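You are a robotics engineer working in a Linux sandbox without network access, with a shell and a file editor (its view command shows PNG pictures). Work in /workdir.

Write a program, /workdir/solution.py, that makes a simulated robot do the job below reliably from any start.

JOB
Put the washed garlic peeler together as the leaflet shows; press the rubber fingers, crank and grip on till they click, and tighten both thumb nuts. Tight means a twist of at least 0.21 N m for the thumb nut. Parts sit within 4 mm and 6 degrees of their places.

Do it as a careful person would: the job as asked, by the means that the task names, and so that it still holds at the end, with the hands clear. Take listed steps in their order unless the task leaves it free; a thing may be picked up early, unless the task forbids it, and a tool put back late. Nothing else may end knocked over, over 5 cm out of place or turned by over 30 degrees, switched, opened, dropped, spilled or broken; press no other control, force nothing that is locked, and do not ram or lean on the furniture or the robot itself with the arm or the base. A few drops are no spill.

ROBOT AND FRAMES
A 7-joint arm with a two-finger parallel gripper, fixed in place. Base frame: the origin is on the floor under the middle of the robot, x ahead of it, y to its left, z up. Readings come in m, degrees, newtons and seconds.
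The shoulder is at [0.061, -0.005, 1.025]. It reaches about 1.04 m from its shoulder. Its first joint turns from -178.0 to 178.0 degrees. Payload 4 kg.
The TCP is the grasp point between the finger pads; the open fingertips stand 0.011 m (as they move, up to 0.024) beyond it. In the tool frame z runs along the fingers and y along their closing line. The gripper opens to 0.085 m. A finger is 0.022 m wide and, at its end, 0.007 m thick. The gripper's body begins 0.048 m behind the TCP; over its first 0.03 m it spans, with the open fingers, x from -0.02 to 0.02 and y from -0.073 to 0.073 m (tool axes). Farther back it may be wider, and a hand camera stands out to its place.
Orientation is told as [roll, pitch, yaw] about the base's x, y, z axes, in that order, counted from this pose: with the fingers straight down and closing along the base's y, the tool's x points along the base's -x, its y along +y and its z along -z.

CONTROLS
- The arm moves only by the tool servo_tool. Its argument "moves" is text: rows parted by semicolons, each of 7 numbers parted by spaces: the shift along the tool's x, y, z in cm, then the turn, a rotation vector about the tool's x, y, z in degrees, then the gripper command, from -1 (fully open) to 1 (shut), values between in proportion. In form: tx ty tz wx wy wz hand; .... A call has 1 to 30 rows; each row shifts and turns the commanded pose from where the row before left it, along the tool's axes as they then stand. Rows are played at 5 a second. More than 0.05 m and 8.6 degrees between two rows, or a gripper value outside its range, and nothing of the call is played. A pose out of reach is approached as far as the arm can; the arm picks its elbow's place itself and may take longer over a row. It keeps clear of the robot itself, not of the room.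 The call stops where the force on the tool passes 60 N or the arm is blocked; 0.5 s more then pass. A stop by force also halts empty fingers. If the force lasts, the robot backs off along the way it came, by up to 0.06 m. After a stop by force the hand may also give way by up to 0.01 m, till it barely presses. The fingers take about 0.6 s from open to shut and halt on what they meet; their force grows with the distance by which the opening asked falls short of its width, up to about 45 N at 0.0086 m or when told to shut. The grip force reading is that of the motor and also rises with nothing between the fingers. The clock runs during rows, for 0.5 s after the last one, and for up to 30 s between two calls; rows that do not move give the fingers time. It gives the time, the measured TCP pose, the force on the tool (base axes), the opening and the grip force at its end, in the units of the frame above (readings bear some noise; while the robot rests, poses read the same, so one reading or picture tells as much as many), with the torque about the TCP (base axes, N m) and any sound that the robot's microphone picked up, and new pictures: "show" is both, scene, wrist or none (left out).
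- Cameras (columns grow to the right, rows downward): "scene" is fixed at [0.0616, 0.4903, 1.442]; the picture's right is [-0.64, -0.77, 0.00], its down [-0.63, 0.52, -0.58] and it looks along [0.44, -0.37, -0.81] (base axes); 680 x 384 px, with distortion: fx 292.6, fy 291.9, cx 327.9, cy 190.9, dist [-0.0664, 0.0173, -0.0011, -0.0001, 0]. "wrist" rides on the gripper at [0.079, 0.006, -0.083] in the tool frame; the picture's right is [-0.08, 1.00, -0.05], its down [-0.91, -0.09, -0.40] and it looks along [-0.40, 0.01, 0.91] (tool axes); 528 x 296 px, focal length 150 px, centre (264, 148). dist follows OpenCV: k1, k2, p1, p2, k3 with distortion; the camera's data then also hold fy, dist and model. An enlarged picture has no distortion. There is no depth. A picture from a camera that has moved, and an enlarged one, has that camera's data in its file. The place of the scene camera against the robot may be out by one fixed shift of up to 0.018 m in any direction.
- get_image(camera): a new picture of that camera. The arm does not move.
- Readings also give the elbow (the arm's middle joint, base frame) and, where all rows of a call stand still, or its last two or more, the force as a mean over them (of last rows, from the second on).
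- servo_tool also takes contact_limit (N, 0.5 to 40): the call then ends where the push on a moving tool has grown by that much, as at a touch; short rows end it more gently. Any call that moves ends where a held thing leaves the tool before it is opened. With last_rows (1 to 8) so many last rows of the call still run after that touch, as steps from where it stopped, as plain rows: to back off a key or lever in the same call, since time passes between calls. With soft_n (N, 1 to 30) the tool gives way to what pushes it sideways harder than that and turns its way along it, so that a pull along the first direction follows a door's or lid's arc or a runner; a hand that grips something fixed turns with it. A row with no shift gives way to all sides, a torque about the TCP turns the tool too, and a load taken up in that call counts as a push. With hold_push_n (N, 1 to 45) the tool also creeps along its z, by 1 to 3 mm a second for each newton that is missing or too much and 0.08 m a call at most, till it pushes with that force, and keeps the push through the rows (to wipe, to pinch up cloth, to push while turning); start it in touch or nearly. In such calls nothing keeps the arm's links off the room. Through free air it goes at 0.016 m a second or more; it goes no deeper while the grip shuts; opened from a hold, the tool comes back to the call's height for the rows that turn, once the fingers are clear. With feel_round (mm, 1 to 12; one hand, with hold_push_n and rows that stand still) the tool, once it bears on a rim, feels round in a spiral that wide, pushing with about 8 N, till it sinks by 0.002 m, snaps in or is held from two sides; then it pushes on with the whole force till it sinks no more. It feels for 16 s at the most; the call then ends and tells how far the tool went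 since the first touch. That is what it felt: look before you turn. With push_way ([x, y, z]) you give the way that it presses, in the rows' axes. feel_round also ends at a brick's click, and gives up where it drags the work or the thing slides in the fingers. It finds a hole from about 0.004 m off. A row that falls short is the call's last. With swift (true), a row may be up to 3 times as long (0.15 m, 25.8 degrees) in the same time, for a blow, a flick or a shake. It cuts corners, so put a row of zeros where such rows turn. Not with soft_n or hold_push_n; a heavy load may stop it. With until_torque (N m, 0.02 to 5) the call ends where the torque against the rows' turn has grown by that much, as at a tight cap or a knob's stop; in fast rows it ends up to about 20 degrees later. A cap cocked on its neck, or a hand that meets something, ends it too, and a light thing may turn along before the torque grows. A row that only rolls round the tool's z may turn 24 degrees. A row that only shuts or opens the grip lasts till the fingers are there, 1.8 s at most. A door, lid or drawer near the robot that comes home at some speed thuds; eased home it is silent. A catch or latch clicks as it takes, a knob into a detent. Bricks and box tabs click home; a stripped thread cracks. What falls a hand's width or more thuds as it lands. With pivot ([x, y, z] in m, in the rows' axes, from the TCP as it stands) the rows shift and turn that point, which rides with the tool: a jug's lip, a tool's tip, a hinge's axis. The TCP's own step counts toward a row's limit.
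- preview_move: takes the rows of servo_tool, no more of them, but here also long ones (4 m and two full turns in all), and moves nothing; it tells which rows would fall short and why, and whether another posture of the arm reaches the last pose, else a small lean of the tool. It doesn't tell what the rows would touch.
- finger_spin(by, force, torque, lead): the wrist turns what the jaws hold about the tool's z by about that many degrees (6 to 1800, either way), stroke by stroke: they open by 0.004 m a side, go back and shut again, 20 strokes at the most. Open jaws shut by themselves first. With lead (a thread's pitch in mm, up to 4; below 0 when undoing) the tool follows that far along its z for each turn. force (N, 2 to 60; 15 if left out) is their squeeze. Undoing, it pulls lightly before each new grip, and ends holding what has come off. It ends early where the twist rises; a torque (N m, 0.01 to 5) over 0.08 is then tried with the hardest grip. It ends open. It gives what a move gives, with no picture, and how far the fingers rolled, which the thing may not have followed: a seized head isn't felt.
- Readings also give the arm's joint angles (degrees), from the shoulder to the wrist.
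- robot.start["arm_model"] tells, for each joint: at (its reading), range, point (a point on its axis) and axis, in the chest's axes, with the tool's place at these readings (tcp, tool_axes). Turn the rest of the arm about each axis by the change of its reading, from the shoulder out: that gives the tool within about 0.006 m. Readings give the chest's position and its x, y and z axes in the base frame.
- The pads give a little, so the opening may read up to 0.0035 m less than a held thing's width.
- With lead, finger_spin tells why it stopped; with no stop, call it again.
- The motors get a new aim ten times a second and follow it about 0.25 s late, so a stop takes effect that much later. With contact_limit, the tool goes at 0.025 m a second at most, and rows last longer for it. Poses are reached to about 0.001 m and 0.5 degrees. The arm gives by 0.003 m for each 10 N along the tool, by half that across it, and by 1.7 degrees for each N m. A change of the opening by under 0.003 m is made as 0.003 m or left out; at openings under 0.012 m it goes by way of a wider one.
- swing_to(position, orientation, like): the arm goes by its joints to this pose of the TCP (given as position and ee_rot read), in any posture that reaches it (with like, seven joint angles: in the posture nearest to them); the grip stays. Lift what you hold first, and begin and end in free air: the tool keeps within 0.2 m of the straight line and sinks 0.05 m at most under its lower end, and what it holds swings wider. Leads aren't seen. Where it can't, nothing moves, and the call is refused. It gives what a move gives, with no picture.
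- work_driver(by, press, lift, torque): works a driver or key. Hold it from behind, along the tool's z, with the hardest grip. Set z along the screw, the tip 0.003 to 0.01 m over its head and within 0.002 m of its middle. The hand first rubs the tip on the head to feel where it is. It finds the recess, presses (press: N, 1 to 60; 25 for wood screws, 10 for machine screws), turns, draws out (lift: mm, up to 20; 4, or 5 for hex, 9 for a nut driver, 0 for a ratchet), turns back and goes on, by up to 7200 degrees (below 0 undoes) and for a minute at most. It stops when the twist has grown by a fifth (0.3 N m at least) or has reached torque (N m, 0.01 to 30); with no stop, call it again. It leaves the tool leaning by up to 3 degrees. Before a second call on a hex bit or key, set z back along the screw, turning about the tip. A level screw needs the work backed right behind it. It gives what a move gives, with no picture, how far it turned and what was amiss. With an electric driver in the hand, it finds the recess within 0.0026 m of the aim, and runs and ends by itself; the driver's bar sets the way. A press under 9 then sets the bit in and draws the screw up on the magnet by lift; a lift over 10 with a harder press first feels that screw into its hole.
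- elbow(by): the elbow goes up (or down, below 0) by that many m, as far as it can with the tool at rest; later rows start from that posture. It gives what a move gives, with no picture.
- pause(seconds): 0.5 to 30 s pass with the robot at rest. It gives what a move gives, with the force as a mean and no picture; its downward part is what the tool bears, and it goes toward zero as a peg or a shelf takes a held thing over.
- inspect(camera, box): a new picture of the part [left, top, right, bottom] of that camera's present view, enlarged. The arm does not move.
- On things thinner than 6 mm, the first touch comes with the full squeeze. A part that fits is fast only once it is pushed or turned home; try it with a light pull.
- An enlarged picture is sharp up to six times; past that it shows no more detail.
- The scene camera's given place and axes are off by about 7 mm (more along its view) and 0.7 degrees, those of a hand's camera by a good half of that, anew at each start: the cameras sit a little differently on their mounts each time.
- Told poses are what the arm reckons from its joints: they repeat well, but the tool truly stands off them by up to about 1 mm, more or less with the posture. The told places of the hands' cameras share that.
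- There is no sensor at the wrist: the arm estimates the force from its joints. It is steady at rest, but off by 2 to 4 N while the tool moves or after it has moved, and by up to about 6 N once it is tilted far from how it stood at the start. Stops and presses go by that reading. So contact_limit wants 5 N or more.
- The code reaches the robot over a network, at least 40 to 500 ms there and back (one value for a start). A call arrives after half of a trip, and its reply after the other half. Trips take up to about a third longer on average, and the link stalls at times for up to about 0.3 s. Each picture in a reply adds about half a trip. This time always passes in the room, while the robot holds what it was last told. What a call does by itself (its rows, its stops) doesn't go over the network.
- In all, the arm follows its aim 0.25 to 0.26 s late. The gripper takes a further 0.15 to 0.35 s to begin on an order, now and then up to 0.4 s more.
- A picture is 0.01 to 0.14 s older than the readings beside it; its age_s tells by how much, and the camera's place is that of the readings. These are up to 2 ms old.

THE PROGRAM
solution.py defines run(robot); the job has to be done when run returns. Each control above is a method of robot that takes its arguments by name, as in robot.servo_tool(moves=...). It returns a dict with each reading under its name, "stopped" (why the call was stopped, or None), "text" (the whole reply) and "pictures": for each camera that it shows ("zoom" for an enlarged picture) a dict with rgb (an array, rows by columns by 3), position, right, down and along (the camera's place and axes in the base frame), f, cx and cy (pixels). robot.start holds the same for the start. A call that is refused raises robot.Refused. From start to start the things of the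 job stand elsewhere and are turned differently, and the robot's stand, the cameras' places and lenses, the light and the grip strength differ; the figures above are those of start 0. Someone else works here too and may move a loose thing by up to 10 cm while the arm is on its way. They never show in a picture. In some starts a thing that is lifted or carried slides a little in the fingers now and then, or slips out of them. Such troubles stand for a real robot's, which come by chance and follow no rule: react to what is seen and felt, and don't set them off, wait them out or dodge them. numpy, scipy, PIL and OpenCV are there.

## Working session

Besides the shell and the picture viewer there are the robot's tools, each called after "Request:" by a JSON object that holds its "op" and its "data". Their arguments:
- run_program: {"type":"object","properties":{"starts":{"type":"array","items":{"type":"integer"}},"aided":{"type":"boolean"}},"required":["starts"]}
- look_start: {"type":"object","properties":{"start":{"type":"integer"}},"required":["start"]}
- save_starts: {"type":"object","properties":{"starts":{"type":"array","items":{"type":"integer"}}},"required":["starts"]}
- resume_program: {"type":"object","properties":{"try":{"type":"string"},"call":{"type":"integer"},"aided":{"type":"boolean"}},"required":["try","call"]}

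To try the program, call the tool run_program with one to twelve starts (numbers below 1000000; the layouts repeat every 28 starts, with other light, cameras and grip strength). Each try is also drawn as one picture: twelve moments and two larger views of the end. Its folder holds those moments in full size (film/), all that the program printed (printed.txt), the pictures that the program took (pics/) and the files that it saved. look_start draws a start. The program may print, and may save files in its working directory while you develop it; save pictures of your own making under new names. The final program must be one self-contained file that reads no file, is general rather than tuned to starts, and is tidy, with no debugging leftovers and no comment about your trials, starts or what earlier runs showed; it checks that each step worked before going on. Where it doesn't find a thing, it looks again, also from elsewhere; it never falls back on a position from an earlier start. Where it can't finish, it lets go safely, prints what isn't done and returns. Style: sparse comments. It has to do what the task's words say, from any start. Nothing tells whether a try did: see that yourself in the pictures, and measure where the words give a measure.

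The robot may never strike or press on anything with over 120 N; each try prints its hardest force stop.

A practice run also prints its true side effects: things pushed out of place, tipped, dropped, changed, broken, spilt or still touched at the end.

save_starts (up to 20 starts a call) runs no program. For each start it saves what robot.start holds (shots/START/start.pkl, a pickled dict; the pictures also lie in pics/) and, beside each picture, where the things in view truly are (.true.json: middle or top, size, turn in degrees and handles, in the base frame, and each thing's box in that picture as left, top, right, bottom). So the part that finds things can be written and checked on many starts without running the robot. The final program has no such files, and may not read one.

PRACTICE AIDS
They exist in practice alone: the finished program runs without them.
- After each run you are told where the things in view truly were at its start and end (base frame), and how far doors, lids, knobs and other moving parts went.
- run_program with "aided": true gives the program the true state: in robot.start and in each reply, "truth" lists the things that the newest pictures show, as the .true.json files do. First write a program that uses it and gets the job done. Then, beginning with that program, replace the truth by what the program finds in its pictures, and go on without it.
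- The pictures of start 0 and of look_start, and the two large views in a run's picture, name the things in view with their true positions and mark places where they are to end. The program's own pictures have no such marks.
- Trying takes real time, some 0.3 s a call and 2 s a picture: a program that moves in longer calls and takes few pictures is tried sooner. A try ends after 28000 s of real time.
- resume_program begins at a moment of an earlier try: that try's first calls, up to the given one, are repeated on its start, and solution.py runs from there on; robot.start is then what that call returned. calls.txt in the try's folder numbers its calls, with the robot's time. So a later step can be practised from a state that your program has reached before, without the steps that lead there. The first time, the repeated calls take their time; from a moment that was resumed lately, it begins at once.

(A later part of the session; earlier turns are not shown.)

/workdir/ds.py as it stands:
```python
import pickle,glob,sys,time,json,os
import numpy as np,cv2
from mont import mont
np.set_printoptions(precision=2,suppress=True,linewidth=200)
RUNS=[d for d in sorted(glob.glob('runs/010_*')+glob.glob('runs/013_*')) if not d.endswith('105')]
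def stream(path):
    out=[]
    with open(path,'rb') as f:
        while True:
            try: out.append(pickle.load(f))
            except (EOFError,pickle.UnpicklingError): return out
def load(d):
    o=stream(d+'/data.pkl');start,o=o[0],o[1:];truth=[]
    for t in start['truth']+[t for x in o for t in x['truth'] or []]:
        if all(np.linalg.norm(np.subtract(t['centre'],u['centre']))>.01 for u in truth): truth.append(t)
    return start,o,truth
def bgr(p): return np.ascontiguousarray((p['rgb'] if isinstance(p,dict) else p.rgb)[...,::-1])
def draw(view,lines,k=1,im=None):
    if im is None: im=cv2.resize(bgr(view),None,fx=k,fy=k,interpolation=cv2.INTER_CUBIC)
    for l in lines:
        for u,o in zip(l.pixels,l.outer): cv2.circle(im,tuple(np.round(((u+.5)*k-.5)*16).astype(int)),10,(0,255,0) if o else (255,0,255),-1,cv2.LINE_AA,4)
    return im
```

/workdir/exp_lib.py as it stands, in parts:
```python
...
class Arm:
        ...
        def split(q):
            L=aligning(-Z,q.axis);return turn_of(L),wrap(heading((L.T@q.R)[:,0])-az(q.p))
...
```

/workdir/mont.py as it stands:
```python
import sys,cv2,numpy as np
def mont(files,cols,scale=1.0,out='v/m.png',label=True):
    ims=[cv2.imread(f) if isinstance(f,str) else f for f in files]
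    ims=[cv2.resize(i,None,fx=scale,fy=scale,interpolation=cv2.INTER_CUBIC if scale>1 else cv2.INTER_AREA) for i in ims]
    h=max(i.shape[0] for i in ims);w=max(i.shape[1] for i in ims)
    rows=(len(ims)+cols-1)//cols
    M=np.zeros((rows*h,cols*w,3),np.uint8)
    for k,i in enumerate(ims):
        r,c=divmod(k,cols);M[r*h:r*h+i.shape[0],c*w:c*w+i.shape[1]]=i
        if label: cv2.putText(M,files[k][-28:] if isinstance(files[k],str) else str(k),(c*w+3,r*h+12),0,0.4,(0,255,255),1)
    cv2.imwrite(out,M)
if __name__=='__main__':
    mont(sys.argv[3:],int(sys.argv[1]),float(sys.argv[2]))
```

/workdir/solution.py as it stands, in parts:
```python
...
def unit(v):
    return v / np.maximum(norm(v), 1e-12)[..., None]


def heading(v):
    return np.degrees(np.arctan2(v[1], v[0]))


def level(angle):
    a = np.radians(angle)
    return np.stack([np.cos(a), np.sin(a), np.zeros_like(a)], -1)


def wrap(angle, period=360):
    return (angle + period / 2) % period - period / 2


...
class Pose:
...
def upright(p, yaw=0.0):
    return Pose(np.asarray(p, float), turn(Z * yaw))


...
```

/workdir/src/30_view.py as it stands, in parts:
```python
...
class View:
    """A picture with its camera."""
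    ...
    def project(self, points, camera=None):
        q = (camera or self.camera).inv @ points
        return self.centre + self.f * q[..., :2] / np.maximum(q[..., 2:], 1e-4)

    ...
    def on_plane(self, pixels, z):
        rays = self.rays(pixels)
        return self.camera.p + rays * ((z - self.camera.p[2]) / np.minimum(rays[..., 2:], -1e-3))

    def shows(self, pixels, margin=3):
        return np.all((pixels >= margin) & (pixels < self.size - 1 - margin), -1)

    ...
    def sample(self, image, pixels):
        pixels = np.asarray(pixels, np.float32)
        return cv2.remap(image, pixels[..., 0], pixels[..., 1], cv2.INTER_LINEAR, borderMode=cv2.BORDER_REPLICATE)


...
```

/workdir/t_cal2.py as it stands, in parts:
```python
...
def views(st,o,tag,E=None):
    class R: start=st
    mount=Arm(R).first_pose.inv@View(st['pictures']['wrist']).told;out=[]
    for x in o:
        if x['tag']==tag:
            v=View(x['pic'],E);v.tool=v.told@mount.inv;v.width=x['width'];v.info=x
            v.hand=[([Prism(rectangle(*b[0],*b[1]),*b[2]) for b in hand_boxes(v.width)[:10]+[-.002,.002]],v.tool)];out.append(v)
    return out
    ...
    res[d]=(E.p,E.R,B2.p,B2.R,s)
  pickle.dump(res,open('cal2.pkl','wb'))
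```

```bash
cd /workdir && cat t_shape.py exp_lib.py exp1.py; ls start0/pics runs
```

```text
from gfit import *
CAL=pickle.load(open('cal.pkl','rb'));S0=0.974*MM
DS={f:pickle.load(open(f'runs/{f}/data.pkl','rb')) for f in ['008_start0','008_start28']}
def views_of(tag):
    out=[]
    for f,D in DS.items():
        y=CAL[f];out+=[(f,View(o['pic'],Pose(y[:3]*MM,turn(y[3:6])))) for o in D['out'] if o['tag']==tag]
    return out
def old(ns):
    import json
    y=CAL['008_start0']
    return [('008_start0',View(dict(json.load(open(f'runs/005_start0/pics/{n:03d}_zoom.json')),rgb=cv2.imread(f'runs/005_start0/pics/{n:03d}_zoom.png')[...,::-1]),Pose(y[:3]*MM,turn(y[3:6])))) for n in ns]
L=lambda p,at=(0,0):Lathe(p,at,S0)
def hullof(cs):
    from scipy.spatial import ConvexHull
    P=np.concatenate([level(np.arange(0,360,7.5))[:,:2]*r+[x,0] for x,r in cs]);v=ConvexHull(P).vertices
    return P[np.roll(v,-np.argmax(P[v,0]))]
def pin(r,lo,hi,dr,dh): return [(0,lo),(r,lo),(r,hi-dh),(r-dr,hi),(0,hi)]
M={
'base':(dict(t=12,rx=84,r=4,H=115.3,dr=1,dh=2,pr=4,ph=62,pdr=1,pdh=2,th=97),lambda t,rx,r,H,dr,dh,pr,ph,pdr,pdh,th:[Prism(rectangle(-100,100,-70,70),0,t,scale=S0),L(pin(pr,t,ph,pdr,pdh))]+[L(pin(r,t,H,dr,dh),(k*rx,0)) for k in(-1,1)],[.507,.339],-48.4),
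'rotor':(dict(R=56,t=4,hr=11,hh=43,hdr=2.5,hdh=3,sr=6,sh=95,tr=4,H=106.7,pr=3.5,ph=13,pR=38,tdr=1,tdh=2,pdr=.7),lambda R,t,hr,hh,hdr,hdh,sr,sh,tr,H,pr,ph,pR,tdr,tdh,pdr:[L([(0,0),(R,0),(R,t),(hr,t),(hr,hh-hdh),(hr-hdr,hh),(sr,hh),(sr,sh),(tr,sh),(tr,H-tdh),(tr-tdr,H),(0,H)])]+[L(pin(pr,t,ph,pdr,1.5),level(a)[:2]*pR) for a in range(0,360,60)],[.311,.344],-70),
'collar':(dict(R=11,H=12,ri=4.5,rc=5.5,hc=1),lambda R,H,ri,rc,hc:[L([(ri,0),(R,0),(R,H),(rc,H),(ri,H-hc)])],[.351,.449],0),
'nut':(dict(R=13.7,H=14,ri=4),lambda R,H,ri:[L([(ri,0),(R,0),(R,H),(ri,H)])],[.339,.211],0),
'stopper':(dict(r=13,h=11,R=17,H=24,c=2,ch=2),lambda r,h,R,H,c,ch:[L([(0,0),(r-1,0),(r,1.5),(r,h),(R,h),(R,H-ch),(R-c,H),(0,H)])],[.287,.621],0),
'pan':(dict(R=66.5,H=22,Ri=64,t=3,hr=9,hh=12,ri=4.5),lambda R,H,Ri,t,hr,hh,ri:[L([(ri,0),(R,0),(R,H),(Ri,H),(Ri,t),(hr,t),(hr,hh),(ri,hh)])],[.455,.555],0),
'drum':(dict(R=62.2,H=75,Ri=59.2),lambda R,H,Ri:[L([(Ri,0),(R,0),(R,H),(Ri,H)])],[.724,.243],0),
'lid':(dict(R=66,ex=84,er=14,t=6,hx=84,hr=4.7,cr=9,tx=0,ty=-40,tR=17,tr=13.5,H=24),lambda R,ex,er,t,hx,hr,cr,tx,ty,tR,tr,H:[Prism(hullof([(0,R),(ex,er),(-ex,er)]),0,t,[(0,0,cr),(hx,0,hr),(-hx,0,hr)],S0),L([(tr,t),(tR,t),(tR,H),(tr,H)],(tx,ty))],[.63,.102],121),
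'crank':(dict(d=58,hr=11,hh=20,er=11,t=6,w=7,pr=3.5,ph=18,z0=0.01,et=6),lambda d,hr,hh,er,t,w,pr,ph,z0,et:[L([(0,0),(hr,0),(hr,hh),(0,hh)]),Prism(rectangle(0,d,-w,w),z0,t,scale=S0),L([(0,0),(er,0),(er,et),(pr,et),(pr,ph-1.7),(pr-1,ph),(0,ph)],(d,0))],[.618+.0182,-.035+.0216],-130),
'finger':(dict(R=8,h=12,p=3.5,g=1.1,H=30,tr=5,th=4,ri=4.5,last=8),lambda R,h,p,g,H,tr,th,ri,last:[L([(0,10),(3.5,10),(3.5,1),(ri,0),(R,0),(R,h)]+[q for k in range(4) for q in[(R-g,h+p*(k+.5)),(R if k<3 else last,h+p*(k+1))]]+[(tr,H),(0,H)])],[.226,.483],124),
'grip':(dict(r=9,h=13,R=13,h2=22,h3=30,tr=8,H=36,r3=12.5),lambda r,h,R,h2,h3,tr,H,r3:[L([(0,0),(r,0),(r,h),(R,h2),(r3,h3),(tr,H),(0,H)])],[.876,.093],-108),
'bush':(dict(r=9,h=5.5,R=13,H=17,ri=6.5),lambda r,h,R,H,ri:[L([(ri,0),(r,0),(r,h),(R,h),(R,H),(ri,H)])],[.686,.375],0),
}
LIE={'finger':lambda t:Pose(np.array([-15,0,7.7])*S0,turn(Y*(90+t))),'grip':lambda t:Pose(np.array([0,0,13])*S0,turn(Y*(80+t)))@Pose(-18*S0*Z,np.eye(3))}
def run(name,reaches=(10,7,5,4,3,2.5,2,2),vs=None):
    P,mk,xy,yaw=M[name];vs=vs or views_of(name)
    if name=='lid': vs=[v for v in vs if v[0]=='008_start0']
    n=len(P);x0=list(P.values())+[0]*8;items=[]
    for f,v in vs:
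        k=n+4*(f!='008_start0');m=len(x0);x0+=[0,0]
        def fn(x,v=v,k=k,m=m): return contour(v,mk(*x[:n]),upright(np.array([*xy,.7371])+x[k:k+3]*MM+v.camera.R[:,:2]@x[m:m+2]*MM,yaw+x[k+3])@LIE.get(name,lambda t:upright([0,0,0]))(x[n+7] if name=='grip' else 0),spacing=4,clear=name=='drum')
        items.append((v,fn,lambda l,r:l.lonely(3),[*range(n),*range(k,k+4),m,m+1,n+7]))
    x,lines,m=gfit(x0,items,[.3]*n+[.01,.01,300,.01]*2+[60]*(len(x0)-n-8),reaches)
    print(name,{k:round(float(v),2) for k,v in zip(P,x)},x[n:n+8],'view shifts',np.abs(x[n+8:]).max().round(2),round(m,2))
    return [draw(it[0],[l],1) for it,l in zip(items,lines)]
if __name__=='__main__':
    ims=[]
    for name in sys.argv[1:]:
        r=run(name,vs=old([15,20]) if name=='grip' else old([45,50]) if name=='bush' else None,reaches=(5,4,3,2.5,2,2) if name not in('grip','bush') else (12,12,8,8,5,4,3,2,2));ims+=[r[i] for i in {'grip':[0,1],'bush':[0,1],'base':[4,5,7],'rotor':[3,4,5],'pan':[0,2,3]}.get(name,[0,1,2])]
    mont(ims,3,1.2)
SH=np.array([0.06,0,1.025])
def down(yaw): return turn(Z*yaw)@np.diag([1.,-1,-1])
def tipz(w): return (11.5+np.sqrt(57.15**2-(w/MM/2-4.9)**2)-43.04)*MM
def az(p): return heading(np.asarray(p)[:2]-SH[:2])
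def line(a,b,step=.045,ang=8):
    w=turn_of(a.R.T@b.R);n=int(max(1,np.ceil(norm(b.p-a.p)/step),np.ceil(norm(w)/ang)))
    return [Pose(a.p+(b.p-a.p)*k/n,a.R@turn(w*k/n)) for k in range(1,n+1)]
def reach(q):
    for k in range(60):
        R=turn(np.cross(-Z,level(az(q.p)))*k)@q.R
        if norm(q.p-R[:,2]*.3095-SH)<.722: break
    return Pose(q.p,R)
SKIP=('joint angles','elbow','chest','joints allow','truth')
class Arm:
    def __init__(s,robot):
        s.robot=robot;s.note(robot.start);s.opening=s.width if robot.start['grasp_force']<5 else 0
    def note(s,r,tag=None):
        s.reply=r;s.pose=Pose(np.array(r['position']),Rotation.from_euler('xyz',r['ee_rot'],degrees=True).as_matrix()@np.diag([-1.,1,-1]));s.width=r['grip_width']
        if tag or r['stopped'] or 'out of reach' in r['text'] or 'sound' in r['text']: print('##',tag,' | '.join(l[:300] for l in r['text'].split('\n') if not l.startswith(SKIP)))
        return r
    def follow(s,poses,tag=None,**kw):
        rows=[];last=s.pose
        for q in poses:
            d=last.inv@q;last=q;rows.append(' '.join('%.4f'%v for v in [*d.p*100,*turn_of(d.R),np.clip(1-2*s.opening/.085,-1,1)]))
        for i in range(0,len(rows),30):
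            r=s.note(s.robot.servo_tool(moves='; '.join(rows[i:i+30]),**kw),tag)
            if r['stopped']: break
        return r
    def go(s,q,step=.045,tag=None,**kw): return s.follow(line(s.pose,q,step),tag,**kw)
    def still(s,n,tag=None,**kw): return s.follow([s.pose]*n,tag,**kw)
    def settle(s,q):
        for k in range(4):
            s.go(q)
            if norm(s.pose.p-q.p)<.25*MM: break
        print('settle',k,((s.pose.p-q.p)/MM).round(2),turn_of(s.pose.R@q.R.T).round(2))
    def grip(s,w,tag='grip'): s.opening=w;return s.still(1,tag)
    def travel(s,q,h):
        def split(q):
            L=aligning(-Z,q.axis);return turn_of(L),wrap(heading((L.T@q.R)[:,0])-az(q.p))
        a=s.pose;(l0,s0),(l1,s1)=split(a),split(q);j7=s.reply['joint angles'][6]
        if abs(s0-j7)>180: s0-=360*np.sign(s0-j7)
        A=np.r_[a.p[:2],max(h,a.p[2])];B=np.r_[q.p[:2],max(h,q.p[2])]
        way=[reach(x) for x in line(a,Pose(A,a.R))]
        n=int(max(norm(B-A)/.04,abs(s1-s0+az(B)-az(A))/7,norm(l1-l0)/7))+1
        for t in np.linspace(0,1,n+1)[1:]:
            p=A+(B-A)*t;way.append(reach(Pose(p,turn(l0+(l1-l0)*t)@down(az(p)+s0+(s1-s0)*t))))
        way+=[reach(x) for x in line(Pose(B,q.R),q)][:-1]+[q]
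        s.follow([x for u,v in zip([a]+way,way) for x in line(u,v,.049,8.5)])
    def zoom(s,P,rad,cam='wrist'):
        pic=s.robot.start['pictures'].get(cam) or s.robot.get_image(camera=cam)['pictures'][cam]
        v=View(pic)
        if cam=='wrist': v.camera=s.pose@MOUNT
        u=v.project(P);h=max(rad/v.pixel_size(P),14)
        r=s.robot.inspect(camera=cam,box=[int(x) for x in [*np.maximum(u-h,0),*np.minimum(u+h,v.size)]])
        for t in r.get('truth') or []:
            if norm(np.array(t['centre'])-P)<.11: print('   T',t['name'],t['centre'],t['yaw'],t['tilt'],t['foot_top_z'],{k:v for k,v in t.items() if k not in('name','centre','yaw','tilt','foot_top_z','size')})
        return r.get('truth')
MOUNT=Pose(np.array([.079,.006,-.083]),Rotation.from_matrix(np.c_[[-0.08,1.00,-0.05],[-0.91,-0.09,-0.40],[-0.40,0.01,0.91]]).as_matrix())
S=.974*MM;T=.7370;BASE=upright([.507,.339,T],-48.4)
def pick(a,p,h,w,yaw,H=.19,extra=.02):
    q=Pose(np.r_[p[:2],T+h*S+tipz(w*S)],down(yaw));a.opening=w*S+extra
    a.travel(q.moved(Z*.03),T+H);a.settle(q.moved(Z*.03));a.go(q,.005,'down',contact_limit=10);a.grip(0)
    a.go(q.moved(Z*.02),tag='lift')
def put(a,p,z,h,w,yaw,clear,extra=.008,rad=.03):
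    q=Pose(np.r_[p[:2],T+(z+h)*S+tipz(w*S)],down(yaw));pre=q.moved(Z*(clear-z+5)*S)
    a.travel(pre,T+.19+h*S);a.settle(pre);a.zoom(np.r_[p[:2],T+(clear+8)*S],rad)
    a.go(q.moved(-Z*.002),.004,'insert',contact_limit=10);print('short by mm',((a.pose.p-q.p)/MM).round(1))
    return q
def leave(a,w,extra=.008):
    a.grip(w*S+extra);a.go(a.pose.moved(Z*.05),.01,'leave')
def run(robot):
    a=Arm(robot);B=BASE.p;by=BASE.yaw+90
    p=np.array([.455,.555,T]);pick(a,p,4.5,18,az(p)+90);put(a,B,12,4.5,18,BASE.yaw+90,62,rad=.08);leave(a,18);a.zoom(B,.08)
    p=np.array([.351,.449,T]);pick(a,p,2,22,az(p));put(a,B,24,2,22,by,62);leave(a,22);a.zoom(B+Z*.03,.04)
    p=np.array([.311,.344,T]);pick(a,p,55,12,az(p));put(a,B,36,55,12,by,62,rad=.07);leave(a,12)
    a.go(a.pose.moved(Z*.05));tr=a.zoom(B+Z*.04,.07);ry=[t for t in tr if t['name']=='rotor'][0]['yaw']
    for k,(p,y) in enumerate([([.226,.483,T],-146),([.172,.44,T],137)][:1]):
        p=np.array(p);d=level(y-90)
        F=Pose(p+Z*7.7*S-d*15*S,np.c_[-Z,np.cross(d,-Z),d])
        zt=unit(-Z-d);R=np.c_[unit(Z-d),np.cross(zt,unit(Z-d)),zt]
        q=Pose(F@(Z*18*S)-zt*(tipz(.015)-.002),R)
        a.opening=.034;a.travel(q.moved(Z*.03),T+.19);a.settle(q.moved(Z*.03));a.go(q,.005,'down',contact_limit=10);a.zoom(p,.03);a.grip(0);G=a.pose.inv@F
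        a.go(q.moved(Z*.05),tag='lift');a.zoom(p+Z*.055,.03)
        U=Pose(p,aligning(d,Z)@F.R);q2=U@G.inv
        a.go(q2.moved(Z*.04));a.zoom(p+Z*.055,.03);a.go(q2.moved(Z*.005));a.go(q2.moved(-Z*.002),.001,'stand',contact_limit=5);a.grip(.03);a.go(a.pose.moved(Z*.05),.02)
        tr=a.zoom(p+Z*.015,.03);t=min(tr,key=lambda t:norm(np.array(t['centre'])-p));p=np.array(t['centre'])
        pick(a,p,8,16,az(p),H=.08)
        pa=min([ry+60*i for i in range(6)],key=lambda x:abs(wrap(x-by)))
        q=put(a,B+level(pa)*38*S,40,8,16,pa,49)
        a.still(10,'push20',hold_push_n=20);print(((a.pose.p-q.p)/MM).round(1));a.zoom(B+level(pa)*38*S+Z*.05,.03)
        a.still(10,'push40',hold_push_n=40);print(((a.pose.p-q.p)/MM).round(1));a.zoom(B+level(pa)*38*S+Z*.05,.03)
        a.still(5,'push2',hold_push_n=2)
        leave(a,16);a.zoom(B+Z*.04,.07)
    p=np.array([.724,.243,T]);ya=az(p);pick(a,p-level(ya)*60.6*S,60,3.2,ya-90)
    put(a,B-level(by)*60.6*S,15,60,3.2,by-90,143,rad=.09);leave(a,3.2);a.zoom(B+Z*.06,.08)
    L=upright([.63,.102,T],121);pick(a,L@(-Y*40*S),8,35.5,121+90-360)
    put(a,BASE@(-Y*40*S),90,8,35.5,by,143,rad=.1);leave(a,35.5);a.zoom(B+Z*.09,.1)
    p=np.array([.339,.211,T]);pick(a,p,4,27.3,az(p));N=BASE@(X*84*S);q=put(a,N,112,4,27.3,az(N),115.3)
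    a.zoom(N+Z*.115,.025)
    for k in range(4):
        r=a.note(robot.finger_spin(by=1800,torque=.3,lead=1.5),'spin');print(r.keys());print(((a.pose.p-q.p)/MM).round(1));a.zoom(N+Z*.11,.025)
        if r['stopped']: break
    leave(a,27.3)
    C=upright([.618+.0182,-.035+.0216,T],-130);pick(a,C.p,3,22,-130);q=put(a,B,131.7,3,22,BASE.yaw,143)
    a.still(10,'push20',hold_push_n=20);print(((a.pose.p-q.p)/MM).round(1))
    a.still(10,'push40',hold_push_n=40);print(((a.pose.p-q.p)/MM).round(1));a.still(5,'push2',hold_push_n=2);leave(a,22);a.zoom(B+Z*.12,.1)
runs:
003_start0
004_start0
005_start0
006_start0
007_start0
007_start4
007_start6
007_start9
008_start0
008_start28
008_start4
008_start9
009_start0
010_start100
010_start101
010_start102
010_start103
010_start104
010_start105
010_start106
010_start107
010_start108
010_start109
010_start110
010_start111
011_start101
011_start105
012_start101
013_start113
013_start114
013_start115
013_start117
013_start119
013_start120
013_start122
013_start123
013_start124
013_start125
013_start126
013_start133

start0/pics:
000_scene.json
000_scene.png
000_wrist.json
000_wrist.png
```

View /workdir/start0/pics/000_scene.png

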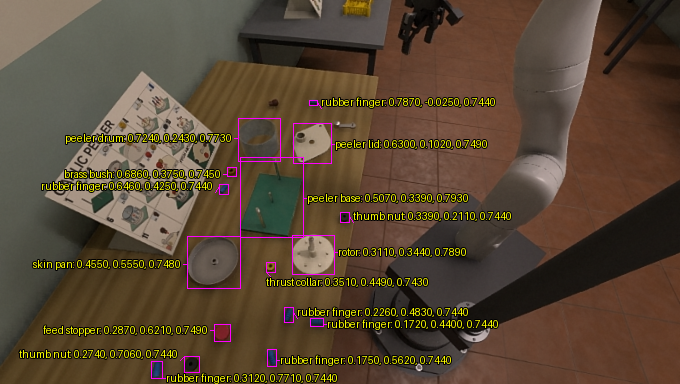

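```bash
cd /workdir && python -c "
from ds import *
st,o,T=load(RUNS[0])
mont([bgr(x['pic']) for x in o if x['tag']=='survey'],2,1.0)
print([x['pic']['rgb'].shape for x in o])
for t in T: print(t)
"
```

```text
[(296, 528, 3), (296, 528, 3), (296, 528, 3), (296, 528, 3), (296, 528, 3), (296, 528, 3), (296, 528, 3), (296, 528, 3), (296, 528, 3), (296, 528, 3), (296, 528, 3), (296, 528, 3), (296, 528, 3), (296, 528, 3), (296, 528, 3), (296, 528, 3), (296, 528, 3), (296, 528, 3), (296, 528, 3), (296, 528, 3), (296, 528, 3), (296, 528, 3), (296, 528, 3), (296, 528, 3), (296, 528, 3), (296, 528, 3), (296, 528, 3), (296, 528, 3), (296, 528, 3), (296, 528, 3), (296, 528, 3)]
{'name': 'peeler base', 'centre': [0.473, 0.257, 0.801], 'size': [0.192, 0.134, 0.11], 'yaw': -60.0, 'tilt': 0, 'foot_top_z': [0.746, 0.856]}
{'name': 'skin pan', 'centre': [0.561, -0.011, 0.757], 'size': [0.127, 0.127, 0.021], 'yaw': -38.0, 'tilt': 0, 'foot_top_z': [0.746, 0.767]}
{'name': 'thrust collar', 'centre': [0.342, 0.219, 0.752], 'size': [0.021, 0.021, 0.011], 'yaw': -12.0, 'tilt': 0, 'foot_top_z': [0.746, 0.757]}
{'name': 'rotor', 'centre': [0.71, 0.256, 0.797], 'size': [0.107, 0.106, 0.102], 'yaw': -9.0, 'tilt': 0, 'foot_top_z': [0.746, 0.848]}
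{'name': 'peeler drum', 'centre': [0.233, 0.387, 0.782], 'size': [0.119, 0.119, 0.072], 'yaw': -47.0, 'tilt': 0, 'foot_top_z': [0.746, 0.818]}
{'name': 'peeler lid', 'centre': [0.464, 0.543, 0.757], 'size': [0.188, 0.126, 0.023], 'yaw': 24.0, 'tilt': 0, 'foot_top_z': [0.746, 0.769]}
{'name': 'brass bush', 'centre': [0.384, 0.389, 0.754], 'size': [0.025, 0.025, 0.016], 'yaw': 48.0, 'tilt': 0, 'foot_top_z': [0.746, 0.762]}
{'name': 'feed stopper', 'centre': [0.823, 0.178, 0.757], 'size': [0.033, 0.033, 0.023], 'yaw': 44.0, 'tilt': 0, 'foot_top_z': [0.746, 0.769]}
{'name': 'rubber finger', 'centre': [0.408, 0.096, 0.753], 'size': [0.015, 0.015, 0.029], 'yaw': 5.0, 'tilt': 90, 'foot_top_z': [0.746, 0.761]}
{'name': 'rubber finger', 'centre': [0.596, 0.302, 0.753], 'size': [0.015, 0.015, 0.029], 'yaw': -122.0, 'tilt': 90, 'foot_top_z': [0.746, 0.761]}
{'name': 'rubber finger', 'centre': [0.349, 0.488, 0.753], 'size': [0.015, 0.015, 0.029], 'yaw': 158.0, 'tilt': 90, 'foot_top_z': [0.746, 0.761]}
{'name': 'rubber finger', 'centre': [0.571, 0.375, 0.753], 'size': [0.015, 0.015, 0.029], 'yaw': 63.0, 'tilt': 90, 'foot_top_z': [0.746, 0.761]}
{'name': 'rubber finger', 'centre': [0.26, 0.626, 0.753], 'size': [0.015, 0.015, 0.029], 'yaw': 96.0, 'tilt': 90, 'foot_top_z': [0.746, 0.761]}
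{'name': 'rubber finger', 'centre': [0.204, 0.493, 0.753], 'size': [0.015, 0.015, 0.029], 'yaw': -177.0, 'tilt': 90, 'foot_top_z': [0.746, 0.761]}
{'name': 'thumb nut', 'centre': [0.643, 0.39, 0.753], 'size': [0.027, 0.027, 0.013], 'yaw': -61.0, 'tilt': 0, 'foot_top_z': [0.746, 0.759]}
{'name': 'thumb nut', 'centre': [0.312, 0.258, 0.753], 'size': [0.027, 0.027, 0.013], 'yaw': -72.0, 'tilt': 0, 'foot_top_z': [0.746, 0.759]}
```

View /workdir/v/m.png

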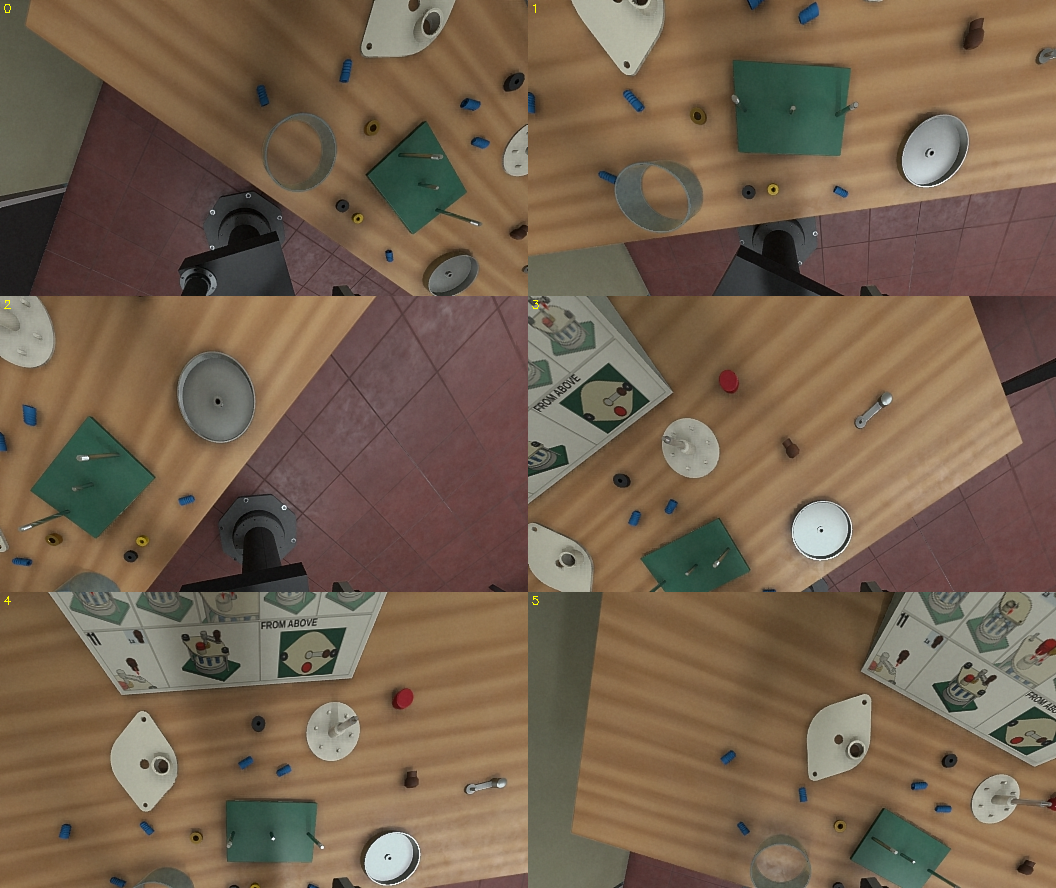

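```bash
cd /workdir && cat > t_col.py <<'EOF'
from t_cal2 import *
CAL=pickle.load(open('cal2.pkl','rb'))
SP={'skin pan':(40,3),'thrust collar':(8.3,12),'rotor':(48,4),'peeler lid':(60,6),'brass bush':(10,17),'feed stopper':(8,24),'rubber finger':(3,8),'thumb nut':(9,14),'peeler base':(50,14),'peeler drum':(60,50)}
rows={}
for d in RUNS:
    st,o,T=load(d);Ep,ER,bp,bR,s=CAL[d];V=views(st,o,'survey',Pose(Ep,ER))
    for t in T:
        if t['name']=='leaflet': print(d,t)
        r,h=SP.get(t['name'],(3,13) if 'grip' in t['name'] else (3,6))
        if t['name']=='leaflet': continue
        c=np.r_[t['centre'][:2],bp[2]]
        cs=[];ws=[]
        for v in V:
            u=v.project(c+(level(np.arange(0,360,20))*r+Z*h)*s);w=v.project(c+level(np.arange(0,360,10))*(max(t['size'])/2+.02))
            if v.shows(u).all():
                cs.append(np.median(v.sample(v.smooth,u[None])[0],0));ws.append(np.median(v.sample(v.smooth,w[None])[0],0))
        if cs: rows.setdefault(t['name'],[]).append((d,np.mean(cs,0),np.mean(ws,0),len(cs)))
        else: print('unseen',d,t)
pickle.dump(rows,open('col.pkl','wb'))
im=np.zeros((len(rows)*50,len(RUNS)*44+120,3),np.uint8)
for i,(n,L) in enumerate(rows.items()):
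    cv2.putText(im,n,(2,i*50+25),0,.4,(255,255,255))
    for d,c,w,k in L:
        j=RUNS.index(d);im[i*50:i*50+50,120+j*44:164+j*44]=w[::-1];im[i*50+10:i*50+40,128+j*44:156+j*44]=c[::-1]
    C=np.log(np.array([x[1] for x in L])+8);W=np.log(np.array([x[2] for x in L])+8)
    f=lambda C:np.c_[C.mean(1),C[:,0]-C[:,1],C[:,2]-C[:,:2].mean(1)]
    print('%-14s'%n,len(L),'abs',f(C).mean(0),f(C).std(0),'rel wood',f(C-W).mean(0),f(C-W).std(0),'min views',min(x[3] for x in L))
print('wood',f(W).mean(0),f(W).std(0))
cv2.imwrite('v/m.png',im)
EOF
python t_col.py
```

```text
unseen runs/013_start113 {'name': 'feed stopper', 'centre': [0.873, 0.289, 0.759], 'size': [0.033, 0.033, 0.024], 'yaw': -142.0, 'tilt': 0, 'foot_top_z': [0.747, 0.771]}
unseen runs/013_start133 {'name': 'rotor', 'centre': [0.912, 0.242, 0.793], 'size': [0.112, 0.11, 0.107], 'yaw': 112.0, 'tilt': 0, 'foot_top_z': [0.74, 0.847]}
peeler base    23 abs [ 4.29 -0.4  -0.03] [0.12 0.07 0.06] rel wood [-0.22 -0.65  0.5 ] [0.12 0.07 0.19] min views 3
skin pan       23 abs [ 4.89  0.06 -0.11] [0.31 0.05 0.07] rel wood [ 0.38 -0.19  0.42] [0.2  0.04 0.18] min views 2
thrust collar  23 abs [ 4.65  0.25 -1.11] [0.19 0.07 0.27] rel wood [ 0.12 -0.01 -0.55] [0.13 0.06 0.24] min views 2
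rotor          22 abs [ 5.11  0.07 -0.16] [0.12 0.05 0.07] rel wood [ 0.51 -0.19  0.38] [0.13 0.04 0.18] min views 2
peeler drum    23 abs [ 4.49  0.09 -0.2 ] [0.13 0.05 0.08] rel wood [-0.02 -0.11  0.23] [0.1  0.04 0.13] min views 2
peeler lid     23 abs [ 5.2   0.07 -0.15] [0.14 0.04 0.05] rel wood [ 0.54 -0.18  0.36] [0.11 0.05 0.17] min views 1
brass bush     23 abs [ 4.37  0.28 -0.98] [0.3  0.07 0.28] rel wood [-0.16  0.02 -0.42] [0.2  0.08 0.26] min views 2
feed stopper   22 abs [ 4.22  1.08 -0.72] [0.17 0.18 0.3 ] rel wood [-0.31  0.82 -0.15] [0.15 0.18 0.36] min views 2
rubber finger  138 abs [ 4.31 -0.59  0.77] [0.15 0.13 0.09] rel wood [-0.23 -0.84  1.33] [0.14 0.14 0.21] min views 1
thumb nut      46 abs [ 3.89  0.07 -0.1 ] [0.22 0.05 0.07] rel wood [-0.62 -0.19  0.46] [0.15 0.04 0.17] min views 1
wood [ 4.51  0.26 -0.56] [0.19 0.06 0.21]
```

View /workdir/v/m.png

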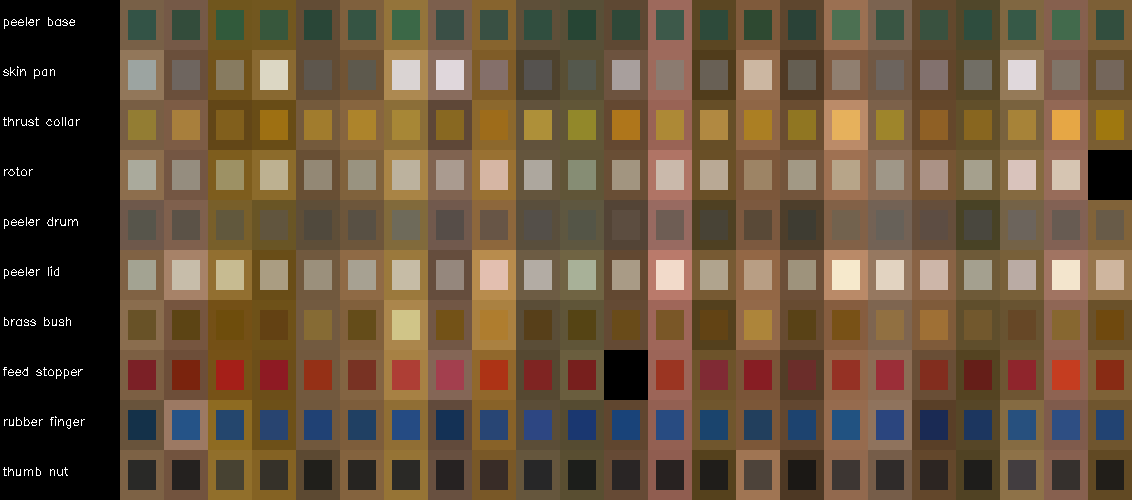

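```bash
cd /workdir && grep -l leaflet shots/*/pics/*.true.json shots/*/*.true.json 2>/dev/null | head -40; python - <<'EOF'
import json,glob
for f in glob.glob('/workdir/shots/**/*.true.json',recursive=True):
    j=json.load(open(f))
    L=j if isinstance(j,list) else j.get('things',j)
    for t in L:
        if isinstance(t,dict) and t.get('name') in('leaflet',): print(f[-40:],{k:v for k,v in t.items() if k!='box'})
EOF
grep -h -i leaflet runs/*/printed.txt | head -5; cat gfit.py
python -c "
from ds import *
ims=[]
for d in RUNS[:12]:
    st,o,T=load(d);ims.append(bgr(st['pictures']['scene']))
mont(ims,3,0.75)
"
```

```text
from t_cal import *
from scipy.spatial import cKDTree
np.set_printoptions(precision=2,suppress=True,linewidth=200)
def gfit(x0,items,prior,reaches=(10,6,4,2.5,2,2),h=0.02):
    """items: list of (view, fn(x)->Contour (sets the camera), keep(Contour)->mask, indices of x that matter)"""
    x=np.array(x0,float);x0=x.copy();prior=np.array(prior,float)
    for reach in reaches:
        J=[];M=[];W=[];lines=[]
        for v,fn,keep,idx in items:
            l=fn(x);l=l[keep(l,reach)];lines.append(l)
            if len(l.pixels)==0: continue
            o,w=find_edges(v,l,reach);u=l.pixels+l.normals*o[:,None]
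            j=np.zeros((len(u),len(x)))
            for i in idx:
                y=x.copy();y[i]+=h;l2=fn(y)
                d,k=cKDTree(np.c_[l2.points*4000,l2.normals*5]).query(np.c_[l.points*4000,l.normals*5])
                j[:,i]=np.where(d<2.5,np.sum((l2.pixels[k]-l.pixels)*unit(l.normals+l2.normals[k]),1)/h,0)
            w=w*(abs(j).max(1)<40)
            J.append(j);M.append(-o);W.append(w)
        J=np.concatenate(J);M=np.concatenate(M);W=np.concatenate(W);st=np.zeros_like(x)
        for _ in range(6):
            w=W/(1+((M+J@st)/(reach/2))**2)**2
            st=-np.linalg.solve(J.T@(J*w[:,None])+np.diag(prior),J.T@(w*M)+prior*(x-x0))
        x+=st
    return x,lines,np.median(abs(M[W>.3]))
def join(ls): return Contour(*[np.concatenate([getattr(l,k) for l in ls]) for k in('points','pixels','normals','outer')])
```

View /workdir/v/m.png

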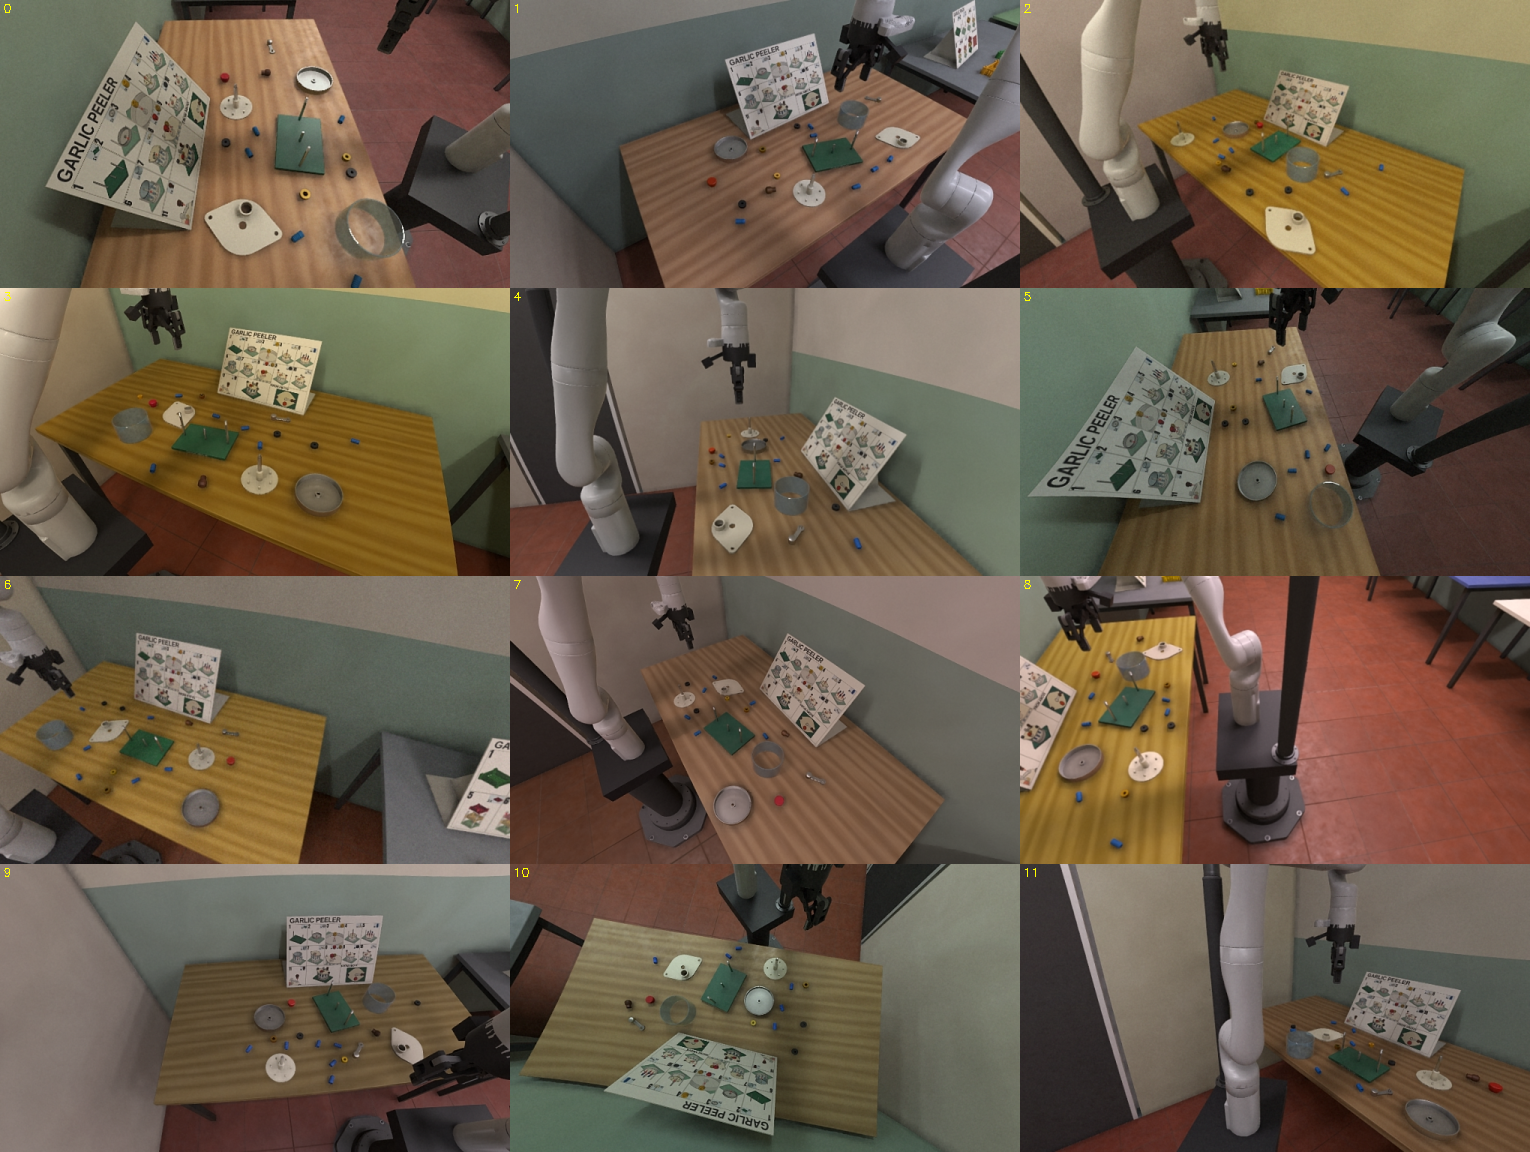

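```bash
cd /workdir && cat > t_leaf.py <<'EOF'
from t_cal2 import *
from scipy.optimize import least_squares
CAL=pickle.load(open('cal2.pkl','rb'))
C={0:[(190,230),(210,99),(136,22),(47,186)],1:[(751,138),(828,104),(814,34),(725,58)],3:[(217,393),(305,414),(322,340),(229,327)],5:[(1201,502),(1215,400),(1136,347),(1029,496)],7:[(761,688),(817,745),(864,685),(787,634)],9:[(286,987),(373,985),(382,916),(287,916)],10:[(777,1056),(679,1032),(605,1091),(774,1135)]}
for k,c in C.items():
    d=RUNS[k];st,o,T=load(d);p=st['pictures']['scene'];v=View(p);z=CAL[d][2][2]
    u=(np.array(c)-[k%3*510,k//3*288])/.75
    if 'dist' in p:
        K=np.array([[p['f'],0,p['cx']],[0,p.get('fy',p['f']),p['cy']],[0,0,1]]);u=cv2.undistortPoints(u[:,None],K,np.array(p['dist']))[:,0]*v.f+v.centre
    def f(x):
        P=upright([x[0],x[1],z],x[2]);w,L,a=x[3:]
        t=L*np.array([0,np.sin(np.radians(a)),np.cos(np.radians(a))])
        return (v.project(P@np.array([-X*w/2,X*w/2,X*w/2+t,-X*w/2+t]))-u).ravel()
    b=v.on_plane(u[:2],z);r=least_squares(f,[*b.mean(0)[:2],heading(b[1]-b[0]),.4,.3,25],x_scale=[.01,.01,1,.01,.01,1]);print(d,np.round(r.x,3).tolist(),abs(r.fun).max(),CAL[d][4],p.keys())
EOF
python t_leaf.py
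```

```text
runs/010_start100 [0.687, 0.463, -53.789, 0.419, 0.303, 29.467] 0.5634567453192858 0.0009581530373998032 dict_keys(['position', 'right', 'down', 'along', 'f', 'cx', 'cy', 'fy', 'dist', 'model', 'age_s', 'rgb'])
runs/010_start101 [0.697, -0.123, -90.955, 0.439, 0.326, 31.044] 0.632713504349681 0.000965355702329598 dict_keys(['position', 'right', 'down', 'along', 'f', 'cx', 'cy', 'fy', 'dist', 'model', 'age_s', 'rgb'])
runs/010_start103 [0.801, -0.048, -82.96, 0.401, 0.287, 29.958] 0.37744484686390933 0.0009526178921080023 dict_keys(['position', 'right', 'down', 'along', 'f', 'cx', 'cy', 'fy', 'dist', 'model', 'age_s', 'rgb'])
runs/010_start106 [0.617, 0.591, -46.091, 0.43, 0.303, 30.55] 0.09722313366745539 0.0009483079243345489 dict_keys(['position', 'right', 'down', 'along', 'f', 'cx', 'cy', 'fy', 'dist', 'model', 'age_s', 'rgb'])
runs/010_start108 [0.697, -0.232, -92.979, 0.415, 0.295, 28.702] 0.35247692907080364 0.0009421085161061261 dict_keys(['position', 'right', 'down', 'along', 'f', 'cx', 'cy', 'fy', 'dist', 'model', 'age_s', 'rgb'])
runs/010_start110 [0.729, 0.341, -87.148, 0.436, 0.314, 35.006] 0.49123903325130414 0.000985765353962221 dict_keys(['position', 'right', 'down', 'along', 'f', 'cx', 'cy', 'fy', 'dist', 'model', 'age_s', 'rgb'])
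runs/010_start111 [0.535, 0.59, -46.161, 0.429, 0.307, 30.77] 0.8961912438604145 0.000952248339989662 dict_keys(['position', 'right', 'down', 'along', 'f', 'cx', 'cy', 'fy', 'dist', 'model', 'age_s', 'rgb'])
```

```bash
cd /workdir
python - <<'EOF'
import json,glob,numpy as np
out={}
for f in glob.glob('/workdir/shots/**/*scene*.true.json',recursive=True):
    j=json.load(open(f))
    L=j if isinstance(j,list) else j.get('things',j)
    n=int(f.split('/')[3])
    for t in L:
        if t['name']=='peeler base':
            c=t['centre'];b=np.degrees(np.arctan2(c[1],c[0]-.06));out[n]=(round((t['yaw']-b+90+180)%360-180),t['yaw'],round(b),round(np.hypot(c[1],c[0]-.06),2))
        if t['tilt']>3 and t['name']!='rubber finger': print(n,t['name'],t['tilt'])
        if t['tilt']!=90 and t['name']=='rubber finger': print(n,t['name'],t['tilt'])
for k in sorted(out): print(k,*out[k],end=' | ')
EOF
```

```text
56 crank grip 90
0 5 -48.0 37 0.56 | 1 -179 135.0 44 0.52 | 2 -2 -48.0 44 0.52 | 3 22 -30.0 38 0.58 | 4 -74 -173.0 -9 0.48 | 5 21 -91.0 -22 0.55 | 6 20 -87.0 -17 0.4 | 7 18 -92.0 -20 0.45 | 8 -66 179.0 -25 0.5 | 9 -12 -55.0 47 0.48 | 10 7 3.0 86 0.5 | 11 -82 -178.0 -6 0.46 | 12 12 -42.0 36 0.51 | 13 -76 -124.0 42 0.57 | 14 32 -23.0 35 0.56 | 15 -52 -102.0 40 0.48 | 16 -2 -60.0 32 0.49 | 17 -4 -110.0 -16 0.4 | 18 -79 -175.0 -6 0.56 | 19 21 -74.0 -5 0.43 | 20 -41 -97.0 34 0.51 | 21 48 -5.0 37 0.62 | 22 21 -32.0 37 0.51 | 23 12 -84.0 -6 0.45 | 24 34 -81.0 -25 0.4 | 25 -6 -106.0 -10 0.45 | 26 -108 -164.0 34 0.63 | 27 75 32.0 47 0.52 | 28 5 -48.0 37 0.56 | 29 -179 135.0 44 0.52 | 30 -2 -48.0 44 0.52 | 31 22 -30.0 38 0.58 | 56 5 -48.0 37 0.56 | 57 -179 135.0 44 0.52 | 
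```

```bash
cd /workdir && cat > t_label.py <<'EOF'
from t_cal2 import *
CAL=pickle.load(open('cal2.pkl','rb'))
ims=[]
for d in RUNS:
    st,o,T=load(d);Ep,ER,bp,bR,s=CAL[d];V=views(st,o,'plate',Pose(Ep,ER));B=Pose(bp,bR)
    if abs(wrap(B.yaw-T[0]['yaw']))>90: B=upright(bp,B.yaw+180)
    row=[]
    for side in -1,1:
        n=B.R[:,1]*side;c=B@(Y*70*side*s)
        v=max(V,key=lambda v:unit(v.camera.p-c)@n-(0 if v.shows(v.project(c)) else 5))
        x,z=np.meshgrid(np.arange(-100,100,.6)*-side,np.arange(20,-6,-.6))
        im=np.uint8(v.sample(v.smooth,v.project(B@(np.dstack([x,x*0+70*side,z])*s))))[...,::-1].copy()
        cv2.putText(im,'%.2f'%(unit(v.camera.p-c)@n),(280,12),0,.4,(255,255,255));row.append(im)
    ims.append(np.hstack(row))
mont(ims,2)
EOF
python t_label.py
```

```text
(no output)
```

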